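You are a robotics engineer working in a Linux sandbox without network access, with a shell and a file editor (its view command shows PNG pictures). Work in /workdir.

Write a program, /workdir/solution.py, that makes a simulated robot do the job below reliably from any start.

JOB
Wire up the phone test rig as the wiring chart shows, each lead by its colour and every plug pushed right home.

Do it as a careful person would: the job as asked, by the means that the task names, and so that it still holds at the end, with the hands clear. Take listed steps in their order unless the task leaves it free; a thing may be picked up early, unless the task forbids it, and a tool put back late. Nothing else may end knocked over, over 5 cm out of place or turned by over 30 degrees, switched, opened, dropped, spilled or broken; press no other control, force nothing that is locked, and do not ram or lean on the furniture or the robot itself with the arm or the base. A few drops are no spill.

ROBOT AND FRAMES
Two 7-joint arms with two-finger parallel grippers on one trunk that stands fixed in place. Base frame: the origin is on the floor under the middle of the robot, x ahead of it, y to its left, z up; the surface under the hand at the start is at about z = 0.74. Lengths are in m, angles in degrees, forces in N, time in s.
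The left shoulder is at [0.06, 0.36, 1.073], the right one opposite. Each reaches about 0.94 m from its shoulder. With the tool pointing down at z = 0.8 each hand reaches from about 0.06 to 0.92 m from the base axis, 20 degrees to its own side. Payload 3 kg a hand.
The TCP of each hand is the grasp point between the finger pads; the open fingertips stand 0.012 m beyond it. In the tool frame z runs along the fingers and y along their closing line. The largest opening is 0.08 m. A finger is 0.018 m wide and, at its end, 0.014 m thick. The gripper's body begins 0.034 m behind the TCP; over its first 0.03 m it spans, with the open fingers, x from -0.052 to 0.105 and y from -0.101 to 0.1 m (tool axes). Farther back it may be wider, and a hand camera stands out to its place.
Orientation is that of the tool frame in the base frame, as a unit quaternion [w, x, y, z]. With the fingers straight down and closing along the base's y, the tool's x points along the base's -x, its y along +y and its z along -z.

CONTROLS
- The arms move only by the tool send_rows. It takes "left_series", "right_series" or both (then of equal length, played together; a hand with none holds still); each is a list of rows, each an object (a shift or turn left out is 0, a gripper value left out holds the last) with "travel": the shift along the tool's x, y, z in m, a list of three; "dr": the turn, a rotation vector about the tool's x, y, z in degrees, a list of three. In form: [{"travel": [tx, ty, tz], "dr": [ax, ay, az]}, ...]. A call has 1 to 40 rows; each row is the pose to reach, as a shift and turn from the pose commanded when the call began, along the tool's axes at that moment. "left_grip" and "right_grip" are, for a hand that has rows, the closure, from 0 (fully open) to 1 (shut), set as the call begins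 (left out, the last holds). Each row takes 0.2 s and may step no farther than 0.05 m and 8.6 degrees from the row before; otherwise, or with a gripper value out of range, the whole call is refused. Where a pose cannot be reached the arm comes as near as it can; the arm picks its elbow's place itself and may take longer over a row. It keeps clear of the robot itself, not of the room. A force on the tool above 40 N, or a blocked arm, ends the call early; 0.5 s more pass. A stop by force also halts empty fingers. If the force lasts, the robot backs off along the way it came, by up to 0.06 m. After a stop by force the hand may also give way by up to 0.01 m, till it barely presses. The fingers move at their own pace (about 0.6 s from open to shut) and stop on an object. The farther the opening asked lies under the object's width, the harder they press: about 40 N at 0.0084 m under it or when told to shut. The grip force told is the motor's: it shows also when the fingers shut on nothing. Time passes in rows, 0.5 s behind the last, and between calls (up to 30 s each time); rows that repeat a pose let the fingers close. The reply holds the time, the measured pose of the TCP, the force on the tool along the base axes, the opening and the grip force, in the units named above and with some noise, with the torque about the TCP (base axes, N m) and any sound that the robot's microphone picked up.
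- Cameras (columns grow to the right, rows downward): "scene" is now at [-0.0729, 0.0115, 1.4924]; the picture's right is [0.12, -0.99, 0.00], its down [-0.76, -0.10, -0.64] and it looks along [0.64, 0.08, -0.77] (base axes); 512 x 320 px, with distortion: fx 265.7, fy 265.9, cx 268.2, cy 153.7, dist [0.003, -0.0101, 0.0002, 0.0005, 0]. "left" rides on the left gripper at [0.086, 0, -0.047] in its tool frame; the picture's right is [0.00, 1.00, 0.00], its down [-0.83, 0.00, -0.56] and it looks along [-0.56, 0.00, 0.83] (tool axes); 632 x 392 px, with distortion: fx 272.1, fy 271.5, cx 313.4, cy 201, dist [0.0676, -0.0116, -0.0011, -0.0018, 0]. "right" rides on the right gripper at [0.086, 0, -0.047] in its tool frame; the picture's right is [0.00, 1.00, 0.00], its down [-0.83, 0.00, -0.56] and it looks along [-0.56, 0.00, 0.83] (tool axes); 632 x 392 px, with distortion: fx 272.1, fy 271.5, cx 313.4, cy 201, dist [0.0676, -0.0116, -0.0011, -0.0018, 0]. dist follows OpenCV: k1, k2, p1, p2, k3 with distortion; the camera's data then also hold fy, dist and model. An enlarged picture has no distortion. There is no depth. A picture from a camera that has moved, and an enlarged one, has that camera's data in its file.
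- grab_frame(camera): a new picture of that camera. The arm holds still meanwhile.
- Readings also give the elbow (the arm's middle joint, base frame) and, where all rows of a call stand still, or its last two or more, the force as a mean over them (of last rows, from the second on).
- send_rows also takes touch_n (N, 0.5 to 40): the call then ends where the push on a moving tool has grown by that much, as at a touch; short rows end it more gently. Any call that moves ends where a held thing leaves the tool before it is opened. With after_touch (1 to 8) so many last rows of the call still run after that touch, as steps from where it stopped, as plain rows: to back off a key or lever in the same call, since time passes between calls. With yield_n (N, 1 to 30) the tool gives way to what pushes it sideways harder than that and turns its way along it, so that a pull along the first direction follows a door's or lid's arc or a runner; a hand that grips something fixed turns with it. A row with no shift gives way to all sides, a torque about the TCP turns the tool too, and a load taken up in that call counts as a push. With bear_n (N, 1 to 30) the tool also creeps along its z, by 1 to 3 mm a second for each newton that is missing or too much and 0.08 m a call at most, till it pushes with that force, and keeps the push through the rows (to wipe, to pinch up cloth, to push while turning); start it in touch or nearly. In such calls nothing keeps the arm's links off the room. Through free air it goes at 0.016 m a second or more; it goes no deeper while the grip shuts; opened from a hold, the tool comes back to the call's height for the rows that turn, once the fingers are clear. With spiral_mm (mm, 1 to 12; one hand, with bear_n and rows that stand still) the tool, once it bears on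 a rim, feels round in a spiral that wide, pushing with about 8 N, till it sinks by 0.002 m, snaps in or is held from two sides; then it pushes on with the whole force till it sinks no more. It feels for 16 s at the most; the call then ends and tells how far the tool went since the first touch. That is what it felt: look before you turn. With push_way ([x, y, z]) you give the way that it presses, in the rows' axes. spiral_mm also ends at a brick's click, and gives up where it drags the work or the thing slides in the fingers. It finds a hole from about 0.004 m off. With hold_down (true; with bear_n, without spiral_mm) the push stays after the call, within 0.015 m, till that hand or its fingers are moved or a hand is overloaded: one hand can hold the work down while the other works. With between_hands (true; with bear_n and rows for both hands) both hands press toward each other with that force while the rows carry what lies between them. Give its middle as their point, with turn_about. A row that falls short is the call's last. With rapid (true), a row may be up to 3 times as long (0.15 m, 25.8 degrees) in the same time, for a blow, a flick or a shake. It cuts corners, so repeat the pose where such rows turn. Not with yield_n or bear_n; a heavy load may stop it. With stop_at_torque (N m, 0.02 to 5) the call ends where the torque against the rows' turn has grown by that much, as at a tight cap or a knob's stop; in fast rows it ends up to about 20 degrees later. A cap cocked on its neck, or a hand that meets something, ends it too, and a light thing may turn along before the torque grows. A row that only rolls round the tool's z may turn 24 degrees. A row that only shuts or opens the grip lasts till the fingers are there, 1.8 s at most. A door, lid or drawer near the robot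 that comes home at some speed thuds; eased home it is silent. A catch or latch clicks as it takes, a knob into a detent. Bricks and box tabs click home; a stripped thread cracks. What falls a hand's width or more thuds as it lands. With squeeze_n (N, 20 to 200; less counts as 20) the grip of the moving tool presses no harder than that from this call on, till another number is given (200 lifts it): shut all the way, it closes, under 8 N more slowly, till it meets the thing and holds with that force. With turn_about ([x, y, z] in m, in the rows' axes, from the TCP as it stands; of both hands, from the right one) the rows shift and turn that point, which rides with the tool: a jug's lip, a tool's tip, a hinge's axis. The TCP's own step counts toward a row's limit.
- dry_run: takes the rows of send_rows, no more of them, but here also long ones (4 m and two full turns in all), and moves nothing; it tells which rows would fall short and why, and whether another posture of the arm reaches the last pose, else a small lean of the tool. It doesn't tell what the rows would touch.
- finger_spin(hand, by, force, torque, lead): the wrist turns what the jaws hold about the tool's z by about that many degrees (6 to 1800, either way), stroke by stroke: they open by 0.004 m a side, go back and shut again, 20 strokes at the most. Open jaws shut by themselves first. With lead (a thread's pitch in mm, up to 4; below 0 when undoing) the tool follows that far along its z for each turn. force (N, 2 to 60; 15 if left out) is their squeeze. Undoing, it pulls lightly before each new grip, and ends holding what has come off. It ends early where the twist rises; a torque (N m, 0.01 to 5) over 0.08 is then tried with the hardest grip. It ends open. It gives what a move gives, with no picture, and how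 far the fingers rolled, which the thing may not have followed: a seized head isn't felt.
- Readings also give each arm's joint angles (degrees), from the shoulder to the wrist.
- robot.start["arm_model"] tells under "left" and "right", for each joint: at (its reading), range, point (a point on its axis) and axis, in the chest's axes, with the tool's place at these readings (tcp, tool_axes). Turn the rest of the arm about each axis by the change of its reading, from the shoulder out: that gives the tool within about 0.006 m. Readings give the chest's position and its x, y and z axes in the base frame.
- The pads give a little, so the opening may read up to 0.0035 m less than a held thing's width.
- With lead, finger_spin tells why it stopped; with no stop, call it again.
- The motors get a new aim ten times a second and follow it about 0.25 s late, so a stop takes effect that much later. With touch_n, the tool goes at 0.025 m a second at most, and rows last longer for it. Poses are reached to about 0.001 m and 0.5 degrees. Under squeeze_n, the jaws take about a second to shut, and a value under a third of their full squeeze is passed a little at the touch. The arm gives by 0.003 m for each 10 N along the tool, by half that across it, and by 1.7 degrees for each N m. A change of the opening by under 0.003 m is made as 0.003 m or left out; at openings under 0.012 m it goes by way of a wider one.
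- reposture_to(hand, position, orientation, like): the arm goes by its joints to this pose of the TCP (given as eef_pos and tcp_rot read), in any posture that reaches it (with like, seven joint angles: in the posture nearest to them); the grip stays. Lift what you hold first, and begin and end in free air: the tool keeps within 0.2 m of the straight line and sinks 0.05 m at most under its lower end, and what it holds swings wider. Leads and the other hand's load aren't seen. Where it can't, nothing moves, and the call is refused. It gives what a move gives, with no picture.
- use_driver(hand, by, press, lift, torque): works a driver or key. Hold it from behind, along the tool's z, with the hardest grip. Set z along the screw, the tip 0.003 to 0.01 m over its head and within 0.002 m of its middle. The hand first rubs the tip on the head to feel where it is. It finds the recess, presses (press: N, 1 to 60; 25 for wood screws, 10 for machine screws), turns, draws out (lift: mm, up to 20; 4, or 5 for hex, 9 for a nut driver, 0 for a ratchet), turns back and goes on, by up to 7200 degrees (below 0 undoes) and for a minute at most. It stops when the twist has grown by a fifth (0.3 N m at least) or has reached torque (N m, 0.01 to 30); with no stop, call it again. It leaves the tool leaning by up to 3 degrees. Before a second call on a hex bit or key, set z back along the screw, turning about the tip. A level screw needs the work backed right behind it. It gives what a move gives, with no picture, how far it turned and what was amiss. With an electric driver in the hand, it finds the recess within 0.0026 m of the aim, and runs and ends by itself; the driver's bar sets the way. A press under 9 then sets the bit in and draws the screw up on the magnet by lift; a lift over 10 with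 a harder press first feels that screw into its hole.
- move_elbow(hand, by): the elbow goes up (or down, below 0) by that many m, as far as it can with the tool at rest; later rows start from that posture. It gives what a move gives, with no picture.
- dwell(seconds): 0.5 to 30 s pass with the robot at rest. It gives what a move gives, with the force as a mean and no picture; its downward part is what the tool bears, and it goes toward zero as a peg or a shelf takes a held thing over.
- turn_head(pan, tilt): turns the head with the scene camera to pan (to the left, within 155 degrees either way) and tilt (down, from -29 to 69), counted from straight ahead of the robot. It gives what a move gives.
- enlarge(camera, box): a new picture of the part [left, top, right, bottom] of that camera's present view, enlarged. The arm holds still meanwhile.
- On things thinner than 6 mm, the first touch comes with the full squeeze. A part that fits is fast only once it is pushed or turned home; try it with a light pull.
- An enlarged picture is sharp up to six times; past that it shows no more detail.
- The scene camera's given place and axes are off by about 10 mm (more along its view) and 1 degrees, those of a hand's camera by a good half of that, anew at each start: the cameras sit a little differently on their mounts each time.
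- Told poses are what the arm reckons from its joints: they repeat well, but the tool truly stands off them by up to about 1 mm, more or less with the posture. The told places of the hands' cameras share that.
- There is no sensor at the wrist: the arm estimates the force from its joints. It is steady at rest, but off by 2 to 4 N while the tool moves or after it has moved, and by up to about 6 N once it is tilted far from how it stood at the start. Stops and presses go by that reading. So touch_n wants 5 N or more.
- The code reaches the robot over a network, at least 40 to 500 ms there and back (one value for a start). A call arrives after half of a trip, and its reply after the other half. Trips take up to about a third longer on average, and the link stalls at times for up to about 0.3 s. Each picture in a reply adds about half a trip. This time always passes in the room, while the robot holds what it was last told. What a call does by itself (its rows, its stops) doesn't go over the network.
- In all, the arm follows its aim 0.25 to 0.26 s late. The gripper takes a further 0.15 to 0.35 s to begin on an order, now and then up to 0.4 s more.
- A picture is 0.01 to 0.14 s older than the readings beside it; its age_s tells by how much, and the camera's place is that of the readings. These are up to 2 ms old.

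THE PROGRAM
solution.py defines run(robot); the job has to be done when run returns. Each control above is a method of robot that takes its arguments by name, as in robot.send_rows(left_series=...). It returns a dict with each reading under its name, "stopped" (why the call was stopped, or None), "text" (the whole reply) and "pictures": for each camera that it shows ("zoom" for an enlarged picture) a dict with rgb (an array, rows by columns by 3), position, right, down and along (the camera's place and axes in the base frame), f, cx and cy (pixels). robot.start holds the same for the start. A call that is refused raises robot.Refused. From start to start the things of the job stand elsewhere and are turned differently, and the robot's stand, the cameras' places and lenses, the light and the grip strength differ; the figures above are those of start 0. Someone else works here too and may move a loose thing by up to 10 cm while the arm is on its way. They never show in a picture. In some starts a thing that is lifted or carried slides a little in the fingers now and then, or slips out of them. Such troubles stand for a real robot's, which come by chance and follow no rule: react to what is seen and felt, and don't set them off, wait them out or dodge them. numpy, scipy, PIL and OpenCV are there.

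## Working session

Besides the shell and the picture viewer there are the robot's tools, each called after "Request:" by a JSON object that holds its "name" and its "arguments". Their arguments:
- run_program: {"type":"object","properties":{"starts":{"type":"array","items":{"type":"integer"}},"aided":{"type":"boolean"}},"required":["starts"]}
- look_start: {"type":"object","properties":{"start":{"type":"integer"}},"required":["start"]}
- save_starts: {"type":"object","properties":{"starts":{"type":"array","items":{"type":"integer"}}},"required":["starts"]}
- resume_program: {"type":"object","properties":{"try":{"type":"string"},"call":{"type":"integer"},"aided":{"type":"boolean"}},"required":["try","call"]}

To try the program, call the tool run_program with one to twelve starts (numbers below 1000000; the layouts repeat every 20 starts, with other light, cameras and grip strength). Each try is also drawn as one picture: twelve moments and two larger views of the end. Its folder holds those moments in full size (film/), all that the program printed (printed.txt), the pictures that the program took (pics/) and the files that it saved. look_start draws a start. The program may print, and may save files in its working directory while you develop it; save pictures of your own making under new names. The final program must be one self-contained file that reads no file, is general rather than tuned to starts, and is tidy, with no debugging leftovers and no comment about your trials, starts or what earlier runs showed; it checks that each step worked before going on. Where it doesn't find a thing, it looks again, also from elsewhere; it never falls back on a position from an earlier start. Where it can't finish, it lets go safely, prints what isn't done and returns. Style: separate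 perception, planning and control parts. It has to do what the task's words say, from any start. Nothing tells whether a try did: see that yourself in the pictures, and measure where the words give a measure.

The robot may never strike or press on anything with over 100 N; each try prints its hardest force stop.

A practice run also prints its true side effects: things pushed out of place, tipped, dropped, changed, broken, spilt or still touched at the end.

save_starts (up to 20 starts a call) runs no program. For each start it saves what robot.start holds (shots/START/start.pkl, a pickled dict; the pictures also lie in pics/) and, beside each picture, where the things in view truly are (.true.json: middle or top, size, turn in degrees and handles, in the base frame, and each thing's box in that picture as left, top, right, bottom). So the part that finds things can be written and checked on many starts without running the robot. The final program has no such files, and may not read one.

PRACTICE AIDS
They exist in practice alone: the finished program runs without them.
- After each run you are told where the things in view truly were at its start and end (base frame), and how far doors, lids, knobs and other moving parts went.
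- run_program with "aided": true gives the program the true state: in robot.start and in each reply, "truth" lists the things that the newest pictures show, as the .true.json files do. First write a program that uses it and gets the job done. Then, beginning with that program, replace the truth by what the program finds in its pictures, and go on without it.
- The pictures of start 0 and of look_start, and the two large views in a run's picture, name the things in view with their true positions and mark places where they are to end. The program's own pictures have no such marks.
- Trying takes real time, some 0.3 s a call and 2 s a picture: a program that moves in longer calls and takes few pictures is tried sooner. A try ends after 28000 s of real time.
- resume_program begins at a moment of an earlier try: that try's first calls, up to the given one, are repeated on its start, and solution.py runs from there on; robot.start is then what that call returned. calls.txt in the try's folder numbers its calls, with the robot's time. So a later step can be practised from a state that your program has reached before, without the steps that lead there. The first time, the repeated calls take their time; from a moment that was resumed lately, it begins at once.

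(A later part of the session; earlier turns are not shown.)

```bash
cd /workdir && ls && wc -l src/* && cat mk.sh && cat src/00_head.py src/10_geometry.py
```

```text
S.py
__pycache__
an.py
dev.py
devlib.py
devwrap.py
e6.py
e7.py
ed.py
exp1.py
exp2.py
exp3.py
exp4.py
exp5.py
hv.py
kin.py
lg.sh
mk.sh
mont.py
pics
ps.py
pv.py
runs
shots
show.py
sock.py
solution.py
src
start0
t1.py
t10.py
t11.py
t12.py
t13.py
t14.py
t15.py
t16.py
t17.py
t18.py
t19.py
t2.py
t20.py
t21.py
t22.py
t3.py
t4.py
t5.py
t6.py
t7.py
t8.py
t9.py
tmp
   69 src/00_head.py
  135 src/10_geometry.py
  139 src/20_rig.py
   60 src/25_chart.py
  289 src/30_leads.py
   70 src/35_posture.py
  283 src/40_plan.py
  543 src/50_control.py
 1588 total
#!/bin/bash
# dev build: ./mk.sh [extra.py] ; final build: ./mk.sh final
cd /workdir
if [ "$1" = final ]; then cat src/*.py | grep -v '^ *DEBUG(' > solution.py; else cat src/*.py $1 devwrap.py > solution.py; fi
python3 -m py_compile solution.py && wc -l solution.py
"""Wires up the phone test rig as its wiring chart shows.

The program reads the chart, calibrates each hand's camera on the rig's sockets, and then plugs in one
end of a lead after the other: find it, take it, measure it in the fingers, aim it, push it home.
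"""
from collections import namedtuple
from itertools import islice

import cv2
import numpy as np
from scipy import ndimage
from scipy.optimize import least_squares, linear_sum_assignment
from scipy.spatial.transform import Rotation

# ======================================================================
# The shapes of the things
# ======================================================================

TABLE_Z = 0.74
SOCKET_HEIGHT = 0.0355
METER_HEIGHT = 0.078

# The sockets from left to right, as on the chart; the offset is along the row from the meter's middle.
Socket = namedtuple("Socket", "name kind offset hand")
SOCKETS = [
    Socket("blue phone", "phone", 0.2975, "left"),
    Socket("supply USB", "usb", 0.2175, "left"),
    Socket("supply OUT+", "banana", 0.166, "left"),
    Socket("supply OUT-", "banana", 0.124, "left"),
    Socket("meter IN+", "banana", 0.0603, "left"),
    Socket("meter IN-", "banana", 0.0223, "left"),
    Socket("meter USB A", "usb", -0.020, "right"),
    Socket("meter USB B", "usb", -0.060, "right"),
    Socket("red phone", "phone", -0.1488, "right"),
    Socket("red phone jack", "audio", -0.1756, "right"),
    Socket("speaker AUX", "audio", -0.2405, "right"),
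    Socket("speaker DC", "power", -0.2825, "right"),
]

# The lines drawn round a socket: (radius,) or (half width, half height).
SOCKET_OUTLINES = {
    "phone": [(0.0053, 0.0023)],
    "usb": [(0.0072, 0.00335)],
    "banana": [(0.0029,), (0.008,)],
    "audio": [(0.0025,)],
    "power": [(0.0035,)],
}

# The devices: right side and left side from the meter's middle, and height.
DEVICES = [(0.256, 0.338, 0.046), (0.098, 0.245, 0.099), (-0.085, 0.080, 0.080),
           (-0.190, -0.107, 0.045), (-0.304, -0.215, 0.106)]

# A plug's body, and the length of the metal tip before it. A plug's place is the middle of its body's front.
Shape = namedtuple("Shape", "length width height tip")
SHAPES = {
    "phone": Shape(0.0258, 0.0129, 0.008, 0.0067),
    "usb": Shape(0.0277, 0.0159, 0.009, 0.0092),
    "banana": Shape(0.030, 0.0108, 0.0108, 0.015),
    "audio": Shape(0.028, 0.0108, 0.0108, 0.014),
    "power": Shape(0.027, 0.0108, 0.0108, 0.0095),
}
BOOT_LENGTH = 0.009
CABLE_WIDTH = 0.004

# The leads' colours as log(red / green), log(blue / green); white and black have no tint.
TINTS = {"blue": (-0.34, 0.40), "red": (1.0, -0.08), "yellow": (0.2, -1.2), "green": (-0.7, -0.62)}
COLOURS = [*TINTS, "white", "black"]
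MAT_TINT = (-0.03, 0.05)


# ======================================================================
# Geometry
# ======================================================================

TOOL_DOWN = np.diag([-1.0, 1.0, -1.0])
EX, EY, EZ = np.eye(3)


class Pose(namedtuple("Pose", "position rotation")):
    """A frame in the room."""

    def place(self, points):
        return self.position + np.asarray(points) @ self.rotation.T

    def local(self, points):
        return (np.asarray(points) - self.position) @ self.rotation

    def shifted(self, shift):
        return Pose(self.position + shift, self.rotation)

    def turn_to(self, other):
        """The rotation vector to the other pose, in this one's axes and in degrees."""
        return Rotation.from_matrix(self.rotation.T @ other.rotation).as_rotvec(degrees=True)

    def path_to(self, goals, step=0.045, angle=8.0):
        """Poses in even steps from this one, by way of the goals, to the last of them."""
        path = []
        for start, goal in zip([self, *goals], goals):
            shift, twist = goal.position - start.position, start.turn_to(goal)
            count = max(1, int(np.ceil(max(np.linalg.norm(shift) / step, np.linalg.norm(twist) / angle))))
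            path += [Pose(start.position + part * shift, start.rotation @ turn(np.radians(part * twist)))
                     for part in np.arange(1, count + 1) / count]
        return path


def attitude(yaw=0.0, lean=0.0, roll=0.0):
    """Tool frame with the fingers down, leaning ahead by `lean` towards the heading `yaw`."""
    return Rotation.from_euler("ZYX", [yaw, -lean, roll], degrees=True).as_matrix() @ TOOL_DOWN


def heading(yaw):
    return np.array([np.cos(np.radians(yaw)), np.sin(np.radians(yaw)), 0.0])


def turn(vector):
    return Rotation.from_rotvec(vector).as_matrix()


def unit(v):
    return v / (np.linalg.norm(v, axis=-1, keepdims=True) + 1e-12)


def wrap(angle):
    return (angle + 180.0) % 360.0 - 180.0


class View:
    """A picture with its camera, corrected by `mount` (shift and turn in the camera's axes)."""

    def __init__(self, picture, mount=None):
        self.picture = picture
        self.rgb = picture["rgb"]
        self.size = np.array(self.rgb.shape[1::-1])
        self.axes = np.array([picture["right"], picture["down"], picture["along"]], float).T
        self.position = np.array(picture["position"], float)
        if mount is not None:
            self.position = self.position + self.axes @ mount[:3]
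            self.axes = self.axes @ turn(mount[3:])
        self.focal = np.array([picture["f"], picture.get("fy", picture["f"])], float)
        self.centre = np.array([picture["cx"], picture["cy"]], float)
        self.dist = np.array(picture.get("dist", np.zeros(5)), float)
        self.hidden = np.zeros(self.rgb.shape[:2], np.uint8)

    def hide(self, *solids):
        """Leaves out what these convex things, given by their corners, cover."""
        for corners in solids:
            cv2.fillConvexPoly(self.hidden, cv2.convexHull(np.rint(self.project(corners)).astype(np.int32)), 1)
        return self

    def project(self, points):
        local = (np.asarray(points) - self.position) @ self.axes
        depth = np.maximum(local[..., 2], 1e-3)
        x, y = local[..., 0] / depth, local[..., 1] / depth
        if self.dist.any():
            k1, k2, p1, p2, k3 = self.dist
            r2 = np.minimum(x * x + y * y, 3.0)
            radial = 1 + r2 * (k1 + r2 * (k2 + r2 * k3))
            x, y = (x * radial + 2 * p1 * x * y + p2 * (r2 + 2 * x * x),
                    y * radial + p1 * (r2 + 2 * y * y) + 2 * p2 * x * y)
        return np.stack([x, y], -1) * self.focal + self.centre

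    def shows(self, points, margin=0):
        pixels = self.project(points)
        inside = ((pixels >= margin) & (pixels <= self.size - 1 - margin)).all(-1)
        column, row = np.moveaxis(np.clip(pixels, 0, self.size - 1).astype(int), -1, 0)
        return inside & (self.hidden[row, column] == 0)

    def rays(self, pixels):
        matrix = np.array([[self.focal[0], 0, self.centre[0]], [0, self.focal[1], self.centre[1]], [0, 0, 1]])
        flat = cv2.undistortPoints(np.array(pixels, float).reshape(-1, 1, 2), matrix, self.dist).reshape(-1, 2)
        return np.c_[flat, np.ones(len(flat))] @ self.axes.T

    def on_plane(self, pixels, axis, value):
        rays = self.rays(pixels)
        return self.position + rays * ((value - self.position[axis]) / rays[:, axis:axis + 1])

    def sample(self, points):
        """The picture's colours at a two-dimensional grid of points in the room."""
        pixels = self.project(points).astype(np.float32)
        return cv2.remap(self.rgb, pixels[..., 0], pixels[..., 1], cv2.INTER_CUBIC, borderMode=cv2.BORDER_REPLICATE)

    def box_round(self, point, zoom):
        half = self.size / zoom / 2
        middle = np.clip(self.project(point), half, self.size - half)
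        return [int(round(v)) for v in (*(middle - half), *(middle + half))]


def grid(origin, down, right, rows, columns):
    """Points of a plane, `origin` in the middle, for View.sample."""
    i, j = np.mgrid[-rows:rows + 1, -columns:columns + 1]
    return origin + i[..., None] * down + j[..., None] * right


def box_points(low, high, spacing=1.0):
    """Points on the faces of a box, no farther apart than `spacing`."""
    axes = [np.linspace(a, b, int(np.ceil(abs(b - a) / spacing)) + 1) for a, b in zip(low, high)]
    points = np.stack(np.meshgrid(*axes), -1).reshape(-1, 3)
    return points[(np.isclose(points, low) | np.isclose(points, high)).any(1)]


def finger_boxes(opening, margin=0.0):
    """Opposite corners of the two fingers' ends, in the tool's axes."""
    return [((-0.009 - margin, side * (opening / 2 - margin), -0.034),
             (0.009 + margin, side * (opening / 2 + 0.014 + margin), 0.011 + margin)) for side in (1, -1)]
```

```bash
cd /workdir && cat src/50_control.py
```

```text
# ======================================================================
# Control: one arm
# ======================================================================

class Mishap(Exception):
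    """A step didn't work; the job goes on from a new look."""


class Arm:
    """Moves one hand to poses in the room, and takes its camera's pictures."""

    def __init__(self, robot, side):
        self.robot, self.side, self.reading = robot, side, robot.start
        self.kinematics = Kinematics(robot.start, side)
        self.aim = self.pose
        self.mount = self.sockets = None

    @property
    def pose(self):
        w, x, y, z = self.reading[self.side + "_tcp_rot"]
        return Pose(np.array(self.reading[self.side + "_eef_pos"]), Rotation.from_quat([x, y, z, w]).as_matrix())

    @property
    def joints(self):
        return np.array(self.reading[self.side + "_joint angles"])

    @property
    def force(self):
        return np.array(self.reading[self.side + "_contact_force"])

    @property
    def opening(self):
        return self.reading[self.side + "_finger_gap"]

    def play(self, poses, opening=None, **options):
        """Sends the poses as rows; returns why the arm was stopped, if it was."""
        for first in range(0, len(poses), 40):
            part = poses[first:first + 40]
            call = {self.side + "_series": [{"travel": self.aim.local(pose.position).tolist(),
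                                             "dr": self.aim.turn_to(pose).tolist()} for pose in part]}
            if opening is not None:
                call[self.side + "_grip"] = float(np.clip(1 - opening / 0.08, 0, 1))
            try:
                self.reading = self.robot.send_rows(**call, **options)
            except self.robot.Refused as refusal:
                return str(refusal)
            self.aim = part[-1]
            if self.reading["stopped"]:
                self.aim = self.pose
                return self.reading["stopped"]
        return None

    def follow(self, path, opening=None, **options):
        """Goes along the path through free air, and checks that the hand got to its end."""
        stopped = self.play(path, opening, **options)
        off = np.linalg.norm(self.pose.position - path[-1].position)
        if stopped or off > 0.012 or np.linalg.norm(self.pose.turn_to(path[-1])) > 4:
            raise Mishap(f"the {self.side} hand fell short ({stopped or 'out of reach'})")

    def move(self, *goals, opening=None, step=0.045, rest=1):
        self.follow(self.aim.path_to(goals, step) + rest * [goals[-1]], opening)

    def carry(self, *goals):
        """Moves slowly, and stops where a cable holds the hand back."""
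        self.follow(self.aim.path_to(goals, 0.02, 6.0) + [goals[-1]], touch_n=12)

    def lower(self, goal, opening=None):
        """Comes down on the goal, the last of the way slowly."""
        above = goal.shifted(0.016 * EZ)
        self.follow(self.aim.path_to([above], 0.02) + above.path_to([goal], 0.004) + [goal], opening)

    def settle(self):
        """With nothing pressing on the hand, takes its measured pose for the commanded one where the two have parted."""
        if np.linalg.norm(self.pose.position - self.aim.position) > 0.001 or np.linalg.norm(self.pose.turn_to(self.aim)) > 0.5:
            self.aim = self.pose

    def set_fingers(self, opening):
        self.play(3 * [self.aim], opening)

    def take_posture(self, joints):
        """High above the table, swings the arm to these joint angles."""
        if abs(joints - self.joints).max() < 3:
            return
        goal = self.kinematics.forward(joints)[0]
        x, y, z, w = Rotation.from_matrix(goal.rotation).as_quat()
        try:
            self.reading = self.robot.reposture_to(hand=self.side, position=goal.position.tolist(),
                                                   orientation=[w, x, y, z], like=joints.tolist())
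        except self.robot.Refused as refusal:
            print(f"The {self.side} arm keeps its posture: {refusal}")
        self.aim = self.pose

    def posture_for(self, goals):
        return self.kinematics.best_posture(self.joints, goals)

    def look(self, point=None, zoom=1.0):
        """A view from the hand's camera, enlarged round the point if there is one."""
        if point is None:
            return View(self.robot.grab_frame(camera=self.side)["pictures"][self.side], self.mount)
        right, down, along = (self.pose.rotation @ CAMERA_AXES).T
        told = {**self.robot.start["pictures"][self.side],
                "position": self.pose.place(CAMERA_PLACE), "right": right, "down": down, "along": along}
        box = View(told, self.mount).box_round(point, zoom)
        return View(self.robot.enlarge(camera=self.side, box=box)["pictures"]["zoom"], self.mount)

    def fingers(self, margin):
        return [self.pose.place(box_points(*box)) for box in finger_boxes(self.opening, margin)]


# ======================================================================
# Control: one plug
# ======================================================================

# Where to feel for the socket's mouth, to the left of and above the aim.
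PROBES = 0.001 * np.array([[0, 0, 0], [0, 0, 1.4], [0, 0, -1.4], [0, 1.2, 0], [0, -1.2, 0], [0, 0, 2.8]])


class Handling:
    """Takes one end of a lead with one hand, and plugs it in or moves it aside."""

    def __init__(self, arm, k, colour, devices, obstacles, neighbours):
        self.arm, self.socket, self.place, self.colour = arm, SOCKETS[k], arm.sockets[k], colour
        self.kind, self.shape = self.socket.kind, SHAPES[self.socket.kind]
        self.devices, self.obstacles = devices, obstacles
        room = min([abs(other.offset - self.socket.offset) - SHAPES[other.kind].width / 2 for other in neighbours] + [1.0])
        self.loose_fit = float(np.clip(2 * (room - 0.015), self.shape.width + 0.0025, self.shape.width + 0.007))
        self.idle_force = arm.force

    def route(self, goal, lowest=0.0, opening=0.0):
        return self.obstacles.route(self.arm.aim, goal, max(self.arm.opening, opening), lowest)

    def hover_over(self, pose, opening):
        self.arm.move(*self.route(pose.shifted(HOVER * EZ), pose.position[2] + 2 * HOVER, opening), opening=opening)
        self.arm.settle()

    def take(self, plug, grasp):
        """Grasps the lead, if it still lies there. Returns the grasp as it was made."""
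        arm = self.arm
        self.hover_over(grasp.pose, grasp.opening)
        if grasp.width > CABLE_WIDTH:
            seen = refit_plug(arm.look(middle_of(plug), 3), plug)
            shift, ahead = middle_of(seen) - middle_of(plug), heading(plug.yaw)
            DEBUG("hover", d=shift * 1000, yaw=seen.yaw - plug.yaw, q=seen.score)
            if seen.score < 0.35 or abs(shift @ heading(plug.yaw + 90)) > 0.005:
                raise Mishap(f"the {self.colour} plug is no longer where it was")
            if seen.score > 0.5:
                grasp = grasp._replace(pose=grasp.pose.shifted(shift - 0.7 * (shift @ ahead) * ahead))
        arm.lower(grasp.pose, grasp.opening)
        arm.set_fingers(0.0)
        miss = arm.pose.position - grasp.pose.position
        DEBUG("gripped", gap=arm.opening, force=arm.force, err=miss * 1000)
        least, most = (grasp.width - 0.0028, grasp.width + 0.0005) if grasp.width > CABLE_WIDTH else (0.0005, 0.012)
        if not least < arm.opening < most:
            arm.set_fingers(grasp.opening)
            raise Mishap(f"the fingers didn't close on the {self.colour} lead alone")
        return grasp._replace(pose=grasp.pose.shifted(miss), reach=grasp.reach - miss @ heading(grasp.yaw))

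    def holds_plug(self):
        return self.arm.opening > self.shape.width - 0.0035

    def check_held(self):
        if not self.holds_plug():
            raise Mishap(f"the {self.colour} plug slipped out of the fingers")

    def lay_down(self, grasp):
        """Puts the lead back where it was taken."""
        self.arm.carry(*self.route(grasp.pose.shifted(0.025 * EZ), self.arm.aim.position[2]), grasp.pose.shifted(0.003 * EZ))
        self.arm.set_fingers(grasp.opening)

    def shift(self, plug, step):
        """Moves the lead aside along the step's way."""
        grasp = self.take(plug, step.grasp)
        try:
            self.arm.carry(*step.way)
        except Mishap:
            self.lay_down(grasp)
            raise
        self.arm.set_fingers(grasp.opening)

    def sight(self, hold, lowest):
        """Holds the plug a little under the socket's line, where one picture shows both. Returns both as seen."""
        arm, below = self.arm, 0.008 if hold.lean > 22 else 0.005
        arm.carry(*self.route(seated_pose(self.place, hold).shifted([-self.shape.tip - 0.018, 0, -below]), lowest))
        arm.settle()
        self.check_held()
        view = arm.look(held_frame(arm.pose, hold).place([-0.012, 0, 0.001]), 3.5)
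        hold = measure_hold(view, arm.pose, self.colour, self.kind, hold)
        if hold is None or not self.devices.lets_push(self.place, hold, self.kind, CATCH):
            raise Mishap(f"the {self.colour} plug sits badly in the fingers")
        view.hide(*arm.fingers(0.0008), held_frame(arm.pose, hold).place(body_points(self.shape) * [1, 1.1, 1.1]))
        place = find_socket(view, self.place, self.kind, 0.003, whole=False)
        return self.place if place is None else place, hold

    def snapped(self):
        return "snap" in str(self.arm.reading.get("heard"))

    def probe(self, seat):
        """Feeds the tip forward till it is held up. Returns how far from home that was."""
        arm, tip = self.arm, self.shape.tip
        arm.move(seat.shifted(-(tip + 0.003) * EX), step=0.005)
        self.check_held()
        arm.aim, self.idle_force = arm.pose, arm.force
        for short in np.r_[np.arange(tip - 0.004, 0.003, -0.003), 0.0015]:
            stopped = arm.play(arm.aim.path_to([seat.shifted(-short * EX)], 0.0015))
            out, push = seat.position[0] - arm.pose.position[0], self.idle_force[0] - arm.force[0]
            DEBUG("probe", at=(arm.pose.position - seat.position) * 1000, push=push, heard=arm.reading.get("heard"))
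            if self.snapped() or stopped or (push > 7 and out > (tip + CATCH) / 2):
                break
        return 0.0 if self.snapped() else out

    def enter(self, seat, probes):
        """Gets the tip into the socket's mouth. Returns the seated pose for the line that led there, or None."""
        arm, tip, outs = self.arm, self.shape.tip, []
        arm.move(seat.shifted(-(tip + 0.008) * EX), step=0.006, rest=0)
        for offset in probes:
            outs.append(self.probe(seat.shifted(offset)))
            if outs[-1] < (tip + CATCH) / 2:
                return seat.shifted(offset)
            arm.move(seat.shifted(offset - (tip + 0.003) * EX), step=0.004, rest=0)
        if min(outs) < np.median(outs) - 0.0012:
            seat = seat.shifted(probes[np.argmin(outs)])
            self.probe(seat)
            return seat
        return None

    def push(self, seat, most):
        """Pushes ever harder, up to that force, and keeps the hand on the socket's line. Returns whether the plug snapped in."""
        arm = self.arm
        for _ in range(10):
            miss, force = arm.pose.position - seat.position, arm.force - self.idle_force
            if -force[0] > most or miss[0] > 0.0025:
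                break
            ahead = np.clip((most + 3 + force[0]) / 3000, 0.001, 0.0027)
            aside = np.clip(0.00015 * force[1:] - 0.6 * miss[1:] + [0, 0.1 * ahead], -0.0012, 0.0012)
            stopped = arm.play(arm.aim.path_to([arm.aim.shifted([ahead, *aside])], 0.0015))
            DEBUG("push", at=(arm.pose.position - seat.position) * 1000, push=self.idle_force[0] - arm.force[0], f=arm.force - self.idle_force, heard=arm.reading.get("heard"))
            if stopped or self.snapped():
                return self.snapped()
        return False

    def loosen(self):
        """Stops pushing and opens the fingers, no wider than the plug's neighbours allow."""
        self.arm.play([self.arm.pose.shifted(0.001 * EX)])
        self.arm.set_fingers(self.loose_fit)

    def press_home(self, place, out):
        """With a new grip, which lets the plug right itself in its socket, pushes it home."""
        arm, seat = self.arm, seated_pose(place, self.devices.second_hold(place, self.kind))
        arm.move(seat.shifted(-out * EX), step=0.006, rest=2)
        self.idle_force = arm.force
        arm.set_fingers(0.0)
        DEBUG("regrip", gap=arm.opening)
        self.check_held()
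        home = self.push(seat, 30)
        self.loosen()
        return home

    def plug_in(self, plug, step):
        """Takes the plug and pushes it into its socket. Returns whether it snapped in; the fingers are open then."""
        grasp = self.take(plug, step.grasp)
        hold = hold_for(self.kind, grasp.lean, grasp.reach, grasp.pose.position[2])
        try:
            self.arm.carry(self.arm.aim.shifted(0.012 * EZ - 0.008 * heading(grasp.yaw)))
            for lowest, probes in ((CARRY_Z, PROBES[:1]), (0.0, PROBES)):
                place, hold = self.sight(hold, lowest)
                seat = self.enter(seated_pose(place, hold), probes)
                if seat:
                    break
            else:
                raise Mishap(f"the {self.colour} plug didn't find the {self.socket.name} socket")
        except Mishap:
            if self.holds_plug():
                self.lay_down(grasp)
            raise
        home = self.snapped() or (self.devices.lets_push(place, hold, self.kind) and self.push(seat, 23))
        self.loosen()
        return home or self.press_home(place, CATCH) or self.press_home(place, CATCH / 2)

    def press_again(self, out):
        """Pushes home a plug that stands out of its socket by that much."""
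        self.hover_over(seated_pose(self.place - out * EX, self.devices.second_hold(self.place, self.kind)), self.loose_fit)
        return self.press_home(self.place, out)

    def rise(self):
        self.arm.move(self.arm.aim.shifted([-0.002, 0, 0.012]), self.arm.aim.shifted([-0.004, 0, 0.03]), step=0.012, rest=0)


# ======================================================================
# Control: the job
# ======================================================================

# Where to look down on the table from, one after the other while a plug isn't found: to the left, and back.
VIEWPOINTS = ((0.0, 0.0), (0.11, 0.05), (-0.11, 0.05), (0.0, 0.09))
MOST_STEPS = 44


class Wiring:
    """Knows the rig and what is plugged in, and leads the hands through the job."""

    def __init__(self, robot):
        self.robot = robot
        self.arms = {side: Arm(robot, side) for side in ("left", "right")}
        self.meter = self.colours = self.mates = None
        self.plugged, self.pushed, self.awkward = set(), set(), set()
        self.loose, self.protruding, self.bulky = {}, {}, {side: [] for side in self.arms}
        self.tries = np.zeros(len(SOCKETS), int)
        self.misses = dict.fromkeys(self.arms, 0)

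    # ---- moving about

    def devices(self, arm):
        return Obstacles(device_boxes(arm.sockets))

    def obstacles(self, arm, but=None):
        plugs = [plugged_box(arm.sockets[k], SOCKETS[k].kind) for k in self.in_sockets() - {but}]
        return Obstacles(device_boxes(arm.sockets) + self.bulky["left"] + self.bulky["right"]
                         + [standing_box(low, high, high[2]) for low, high in plugs])

    def in_sockets(self):
        return self.plugged | set(self.protruding)

    def fly(self, arm, goal, opening=None, rest=1):
        """Rises straight, clear of the cables and the devices, and goes to a pose high above the table."""
        rise = [at_height(arm.aim, height) for height in (TABLE_Z + 0.13,) if arm.aim.position[2] < height]
        arm.move(*rise, goal, opening=opening, rest=rest)
        arm.settle()

    def park(self, arm):
        self.fly(arm, Pose(np.array([0.40, 0.5 if arm.side == "left" else -0.5, 1.05]), attitude()), rest=0)

    def look_down(self, arm, point=None):
        """Puts the hand's camera above the point, or above its half of the table."""
        if point is None:
            aside, back = VIEWPOINTS[self.misses[arm.side] % len(VIEWPOINTS)]
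            point = self.meter + [-0.13 - back, (0.196 if arm.side == "left" else -0.149) + aside, 0]
        place = np.array([min(point[0], self.meter[0] - 0.08), point[1], TABLE_Z + 0.33])
        self.fly(arm, camera_pose(place, attitude(0, -25)), rest=2)

    # ---- getting to know the rig

    def study_scene(self):
        """Finds the rig and reads the chart, with the head turned anew where that fails."""
        for look in ((), (0, 42), (15, 35), (-15, 35), (0, 30)):
            if look:
                self.robot.turn_head(pan=look[0], tilt=look[1])
            view = View(self.robot.grab_frame(camera="scene")["pictures"]["scene"])
            self.meter = find_meter(view)
            if self.meter is not None:
                box = view.box_round(chart_place(self.meter), 2.8)
                self.colours = read_chart(View(self.robot.enlarge(camera="scene", box=box)["pictures"]["zoom"]), self.meter)
                if self.colours:
                    self.mates = [next(n for n, other in enumerate(self.colours) if other == colour and n != k)
                                  for k, colour in enumerate(self.colours)]
                    return
        raise Mishap("the rig or its chart wasn't found")

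    def calibrate(self, arm):
        """Looks at the sockets from five sides, which tells where they are and how the hand's camera sits."""
        pictures = []
        for offset in (0.155, 0.10, 0.2):
            middle = self.meter + (offset if arm.side == "left" else -offset) * EY
            poses = [looking_at(middle + above * EZ, attitude(yaw, lean), distance) for yaw, lean, distance, above in
                     ((0, 0, 0.2, 0.01), (30, 15, 0.2, 0.01), (0, 32, 0.2, 0.03), (-30, 15, 0.2, 0.01), (0, 15, 0.25, 0.01))]
            self.look_down(arm)
            posture = arm.posture_for(poses)
            if posture is not None:
                arm.take_posture(posture)
            for pose in poses:
                if not arm.play(arm.aim.path_to([pose]) + 3 * [pose], opening=0.08):
                    pictures.append(arm.look(middle, 1.5).picture)
                arm.settle()
            found = calibrate(pictures, self.meter)
            if found:
                arm.mount, arm.sockets = found
                self.meter = arm.sockets.mean(0) - np.mean([socket.offset for socket in SOCKETS]) * EY
                return
        raise Mishap(f"the {arm.side} hand didn't find the sockets")

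    # ---- looking at the leads

    def sockets_of(self, arm):
        return [k for k, socket in enumerate(SOCKETS) if socket.hand == arm.side]

    def table_view(self, arm):
        plugs = [box_points(*plugged_box(arm.sockets[k], SOCKETS[k].kind, 0.002)) for k in self.in_sockets()]
        return arm.look().hide(*arm.fingers(0.002), *plugs)

    def planner(self, arm, table):
        return Planner(table, self.devices(arm), self.obstacles(arm), arm.posture_for, {self.colours[k] for k in self.in_sockets()})

    def check_seats(self, arm, sockets):
        """Looks which of these sockets have their plugs home, and in which they only stick."""
        for k in sockets:
            out = measure_seat(arm.look(arm.sockets[k] - 0.015 * EX, 5), self.colours[k], SOCKETS[k].kind, arm.sockets[k])
            self.plugged.discard(k)
            self.protruding.pop(k, None)
            if out is not None and out < 0.0013:
                self.plugged.add(k)
            elif out is not None:
                self.protruding[k] = out

    def find_ends(self, arm, table, sockets, closeups):
        """The loose plugs for these sockets of one lead, each made sure of in an enlarged picture."""
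        colour, kinds, plugs = self.colours[sockets[0]], sorted({SOCKETS[k].kind for k in sockets}), []
        for guess in distinct([plug for kind in kinds for plug in table.find_plugs(colour, kind)])[:len(sockets) + 2]:
            closeups.append(arm.look(middle_of(guess), 4))
            plug = identify_plug(closeups[-1], guess, kinds)
            DEBUG("plug", colour=colour, kind=plug.kind, at=plug.front[:2], yaw=plug.yaw, q=plug.score, coarse=guess.score)
            if plug.score > 0.55:
                plugs = distinct(plugs + [plug])
            if len(plugs) == len(sockets):
                break
        if len(kinds) == 2:
            return {k: plug for plug in plugs[::-1] for k in sockets if SOCKETS[k].kind == plug.kind}
        if len(plugs) == len(sockets):
            return dict(zip(sockets, sorted(plugs, key=lambda plug: -plug.front[1])))
        return {min(sockets, key=lambda k: abs(arm.sockets[k, 1] - plug.front[1])): plug for plug in plugs}

    def survey(self, arm):
        """Looks for the plugs of this hand's open sockets, and whether they lie handy."""
        self.look_down(arm)
        self.check_seats(arm, [k for k in self.sockets_of(arm) if k in self.pushed - self.plugged])
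        view, closeups = self.table_view(arm), []
        table = TableMap(view, self.meter)
        if self.misses[arm.side] % len(VIEWPOINTS) == 0:
            self.bulky[arm.side] = [standing_box(low, high + 0.1 * EX, TABLE_Z + 0.08) for low, high in table.bulky]
        wanted = [k for k in self.sockets_of(arm) if k not in self.in_sockets()]
        self.loose = {k: plug for k, plug in self.loose.items() if k not in self.sockets_of(arm)}
        for colour in dict.fromkeys(self.colours[k] for k in wanted):
            self.loose.update(self.find_ends(arm, table, [k for k in wanted if self.colours[k] == colour], closeups))
        planner = self.planner(arm, TableMap(view, self.meter, closeups))
        self.awkward -= set(self.sockets_of(arm))
        self.awkward |= {k for k in wanted if k in self.loose and not planner.is_handy(self.loose[k], arm.sockets[k])}
        DEBUG("survey", side=arm.side, loose=sorted(self.loose), awkward=self.awkward, bulky=[np.round([low[0] - self.meter[0], low[1], high[1]], 3) for low, high in self.bulky[arm.side]])

    def look_closely(self, arm, plug):
        """From straight above, where hanging cables show in their true places: the plug, and a planner for it."""
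        self.look_down(arm, middle_of(plug))
        closeup = arm.look(middle_of(plug) - 0.025 * heading(plug.yaw), 2.6)
        seen = refit_plug(closeup, plug)
        DEBUG("close", d=(seen.front - plug.front) * 1000, yaw=seen.yaw - plug.yaw, q=seen.score)
        if seen.score < 0.5:
            raise Mishap(f"the {plug.colour} plug is no longer where it was")
        return seen, self.planner(arm, TableMap(self.table_view(arm), self.meter, [closeup]))

    # ---- the whole job

    def ranking(self, arm):
        """The open sockets, the one that is best served next first."""
        costs = order_costs(arm.sockets, self.mates, self.loose, self.plugged, arm.side) + 0.3 * np.maximum(self.tries - 2, 0)
        costs += [-1.0 if k in self.protruding else 0.6 * (k in self.awkward) + 2.0 * (k not in self.loose) for k in range(len(SOCKETS))]
        DEBUG("costs", c=costs)
        return [int(k) for k in np.argsort(costs) if k not in self.plugged]

    def choose_step(self, arm, planner, plug, k):
        """Plugs in where the plug lies handy, else moves it first; where that keeps failing, tries the other way."""
        place, mate = arm.sockets[k], self.mates[k]
        other_end = arm.sockets[mate] if mate in self.in_sockets() else self.loose[mate].front if mate in self.loose else None
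        handy, stuck = planner.is_handy(plug, place), self.tries[k] % 3 == 0
        step = planner.plug_step(plug, place, 20 if handy else np.inf) if handy != stuck else None
        return step or planner.shift_step(plug, place, other_end, np.sign(k - mate)) or planner.plug_step(plug, place, np.inf)

    def serve(self, arm, k):
        """One step towards getting this socket its plug."""
        self.tries[k] += 1
        handling = Handling(arm, k, self.colours[k], self.devices(arm), self.obstacles(arm, k), [SOCKETS[n] for n in self.in_sockets() - {k}])
        if k in self.protruding:
            DEBUG("STEP", k=k, shift=None, again=1)
            home = handling.press_again(self.protruding.pop(k))
        elif k in self.loose:
            plug, planner = self.look_closely(arm, self.loose.pop(k))
            step = self.choose_step(arm, planner, plug, k)
            DEBUG("STEP", k=k, shift=step and step.way and step.way[-1].position, grasp=step and tuple(np.round(step.grasp[1:], 3)))
            if step is None:
                raise Mishap(f"the {self.colours[k]} lead can't be reached")
            arm.take_posture(step.posture)
            if step.way:
                handling.shift(plug, step)
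                return
            self.pushed.add(k)
            home = handling.plug_in(plug, step)
        else:
            self.misses[arm.side] += 1
            raise Mishap(f"the plug for the {SOCKETS[k].name} socket wasn't found")
        if home:
            self.plugged.add(k)
            self.misses[arm.side] = 0
        handling.rise()

    def let_go(self, arm):
        """Opens the fingers a little and rises clear of the table."""
        arm.aim = arm.pose
        arm.set_fingers(max(arm.opening + 0.004, 0.016))
        arm.play(arm.aim.path_to([arm.aim.shifted(0.04 * EZ)], 0.015))

    def change_to(self, arm, side):
        if side != arm.side:
            self.park(arm)
        return self.arms[side]

    def run(self):
        for arm in self.arms.values():
            self.park(arm)
        self.study_scene()
        for side in ("right", "left"):
            arm = self.change_to(arm, side)
            self.calibrate(arm)
            self.survey(arm)
        for count in range(MOST_STEPS):
            try:
                if len(self.plugged) == len(SOCKETS):
                    for side in sorted(self.arms, key=lambda side: side != arm.side):
                        arm = self.change_to(arm, side)
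                        self.look_down(arm)
                        self.check_seats(arm, self.sockets_of(arm))
                    if len(self.plugged) == len(SOCKETS):
                        break
                if count:
                    self.survey(arm)
                wanted = self.ranking(arm)
                if wanted and SOCKETS[wanted[0]].hand != arm.side:
                    arm = self.change_to(arm, SOCKETS[wanted[0]].hand)
                    self.survey(arm)
                    wanted = [k for k in self.ranking(arm) if k in self.sockets_of(arm)]
                if wanted:
                    self.serve(arm, wanted[0])
            except Mishap as mishap:
                print(f"Going on from a new look: {mishap}.")
                DEBUG("MISHAP", what=str(mishap))
                self.let_go(arm)
        self.park(arm)


def run(robot):
    wiring = Wiring(robot)
    try:
        wiring.run()
    except Mishap as mishap:
        print(f"Stopped: {mishap}.")
    missing = [socket.name for k, socket in enumerate(SOCKETS) if k not in wiring.plugged]
    print(f"Not plugged in: {', '.join(missing)}." if missing else "All twelve plugs are home.")
```

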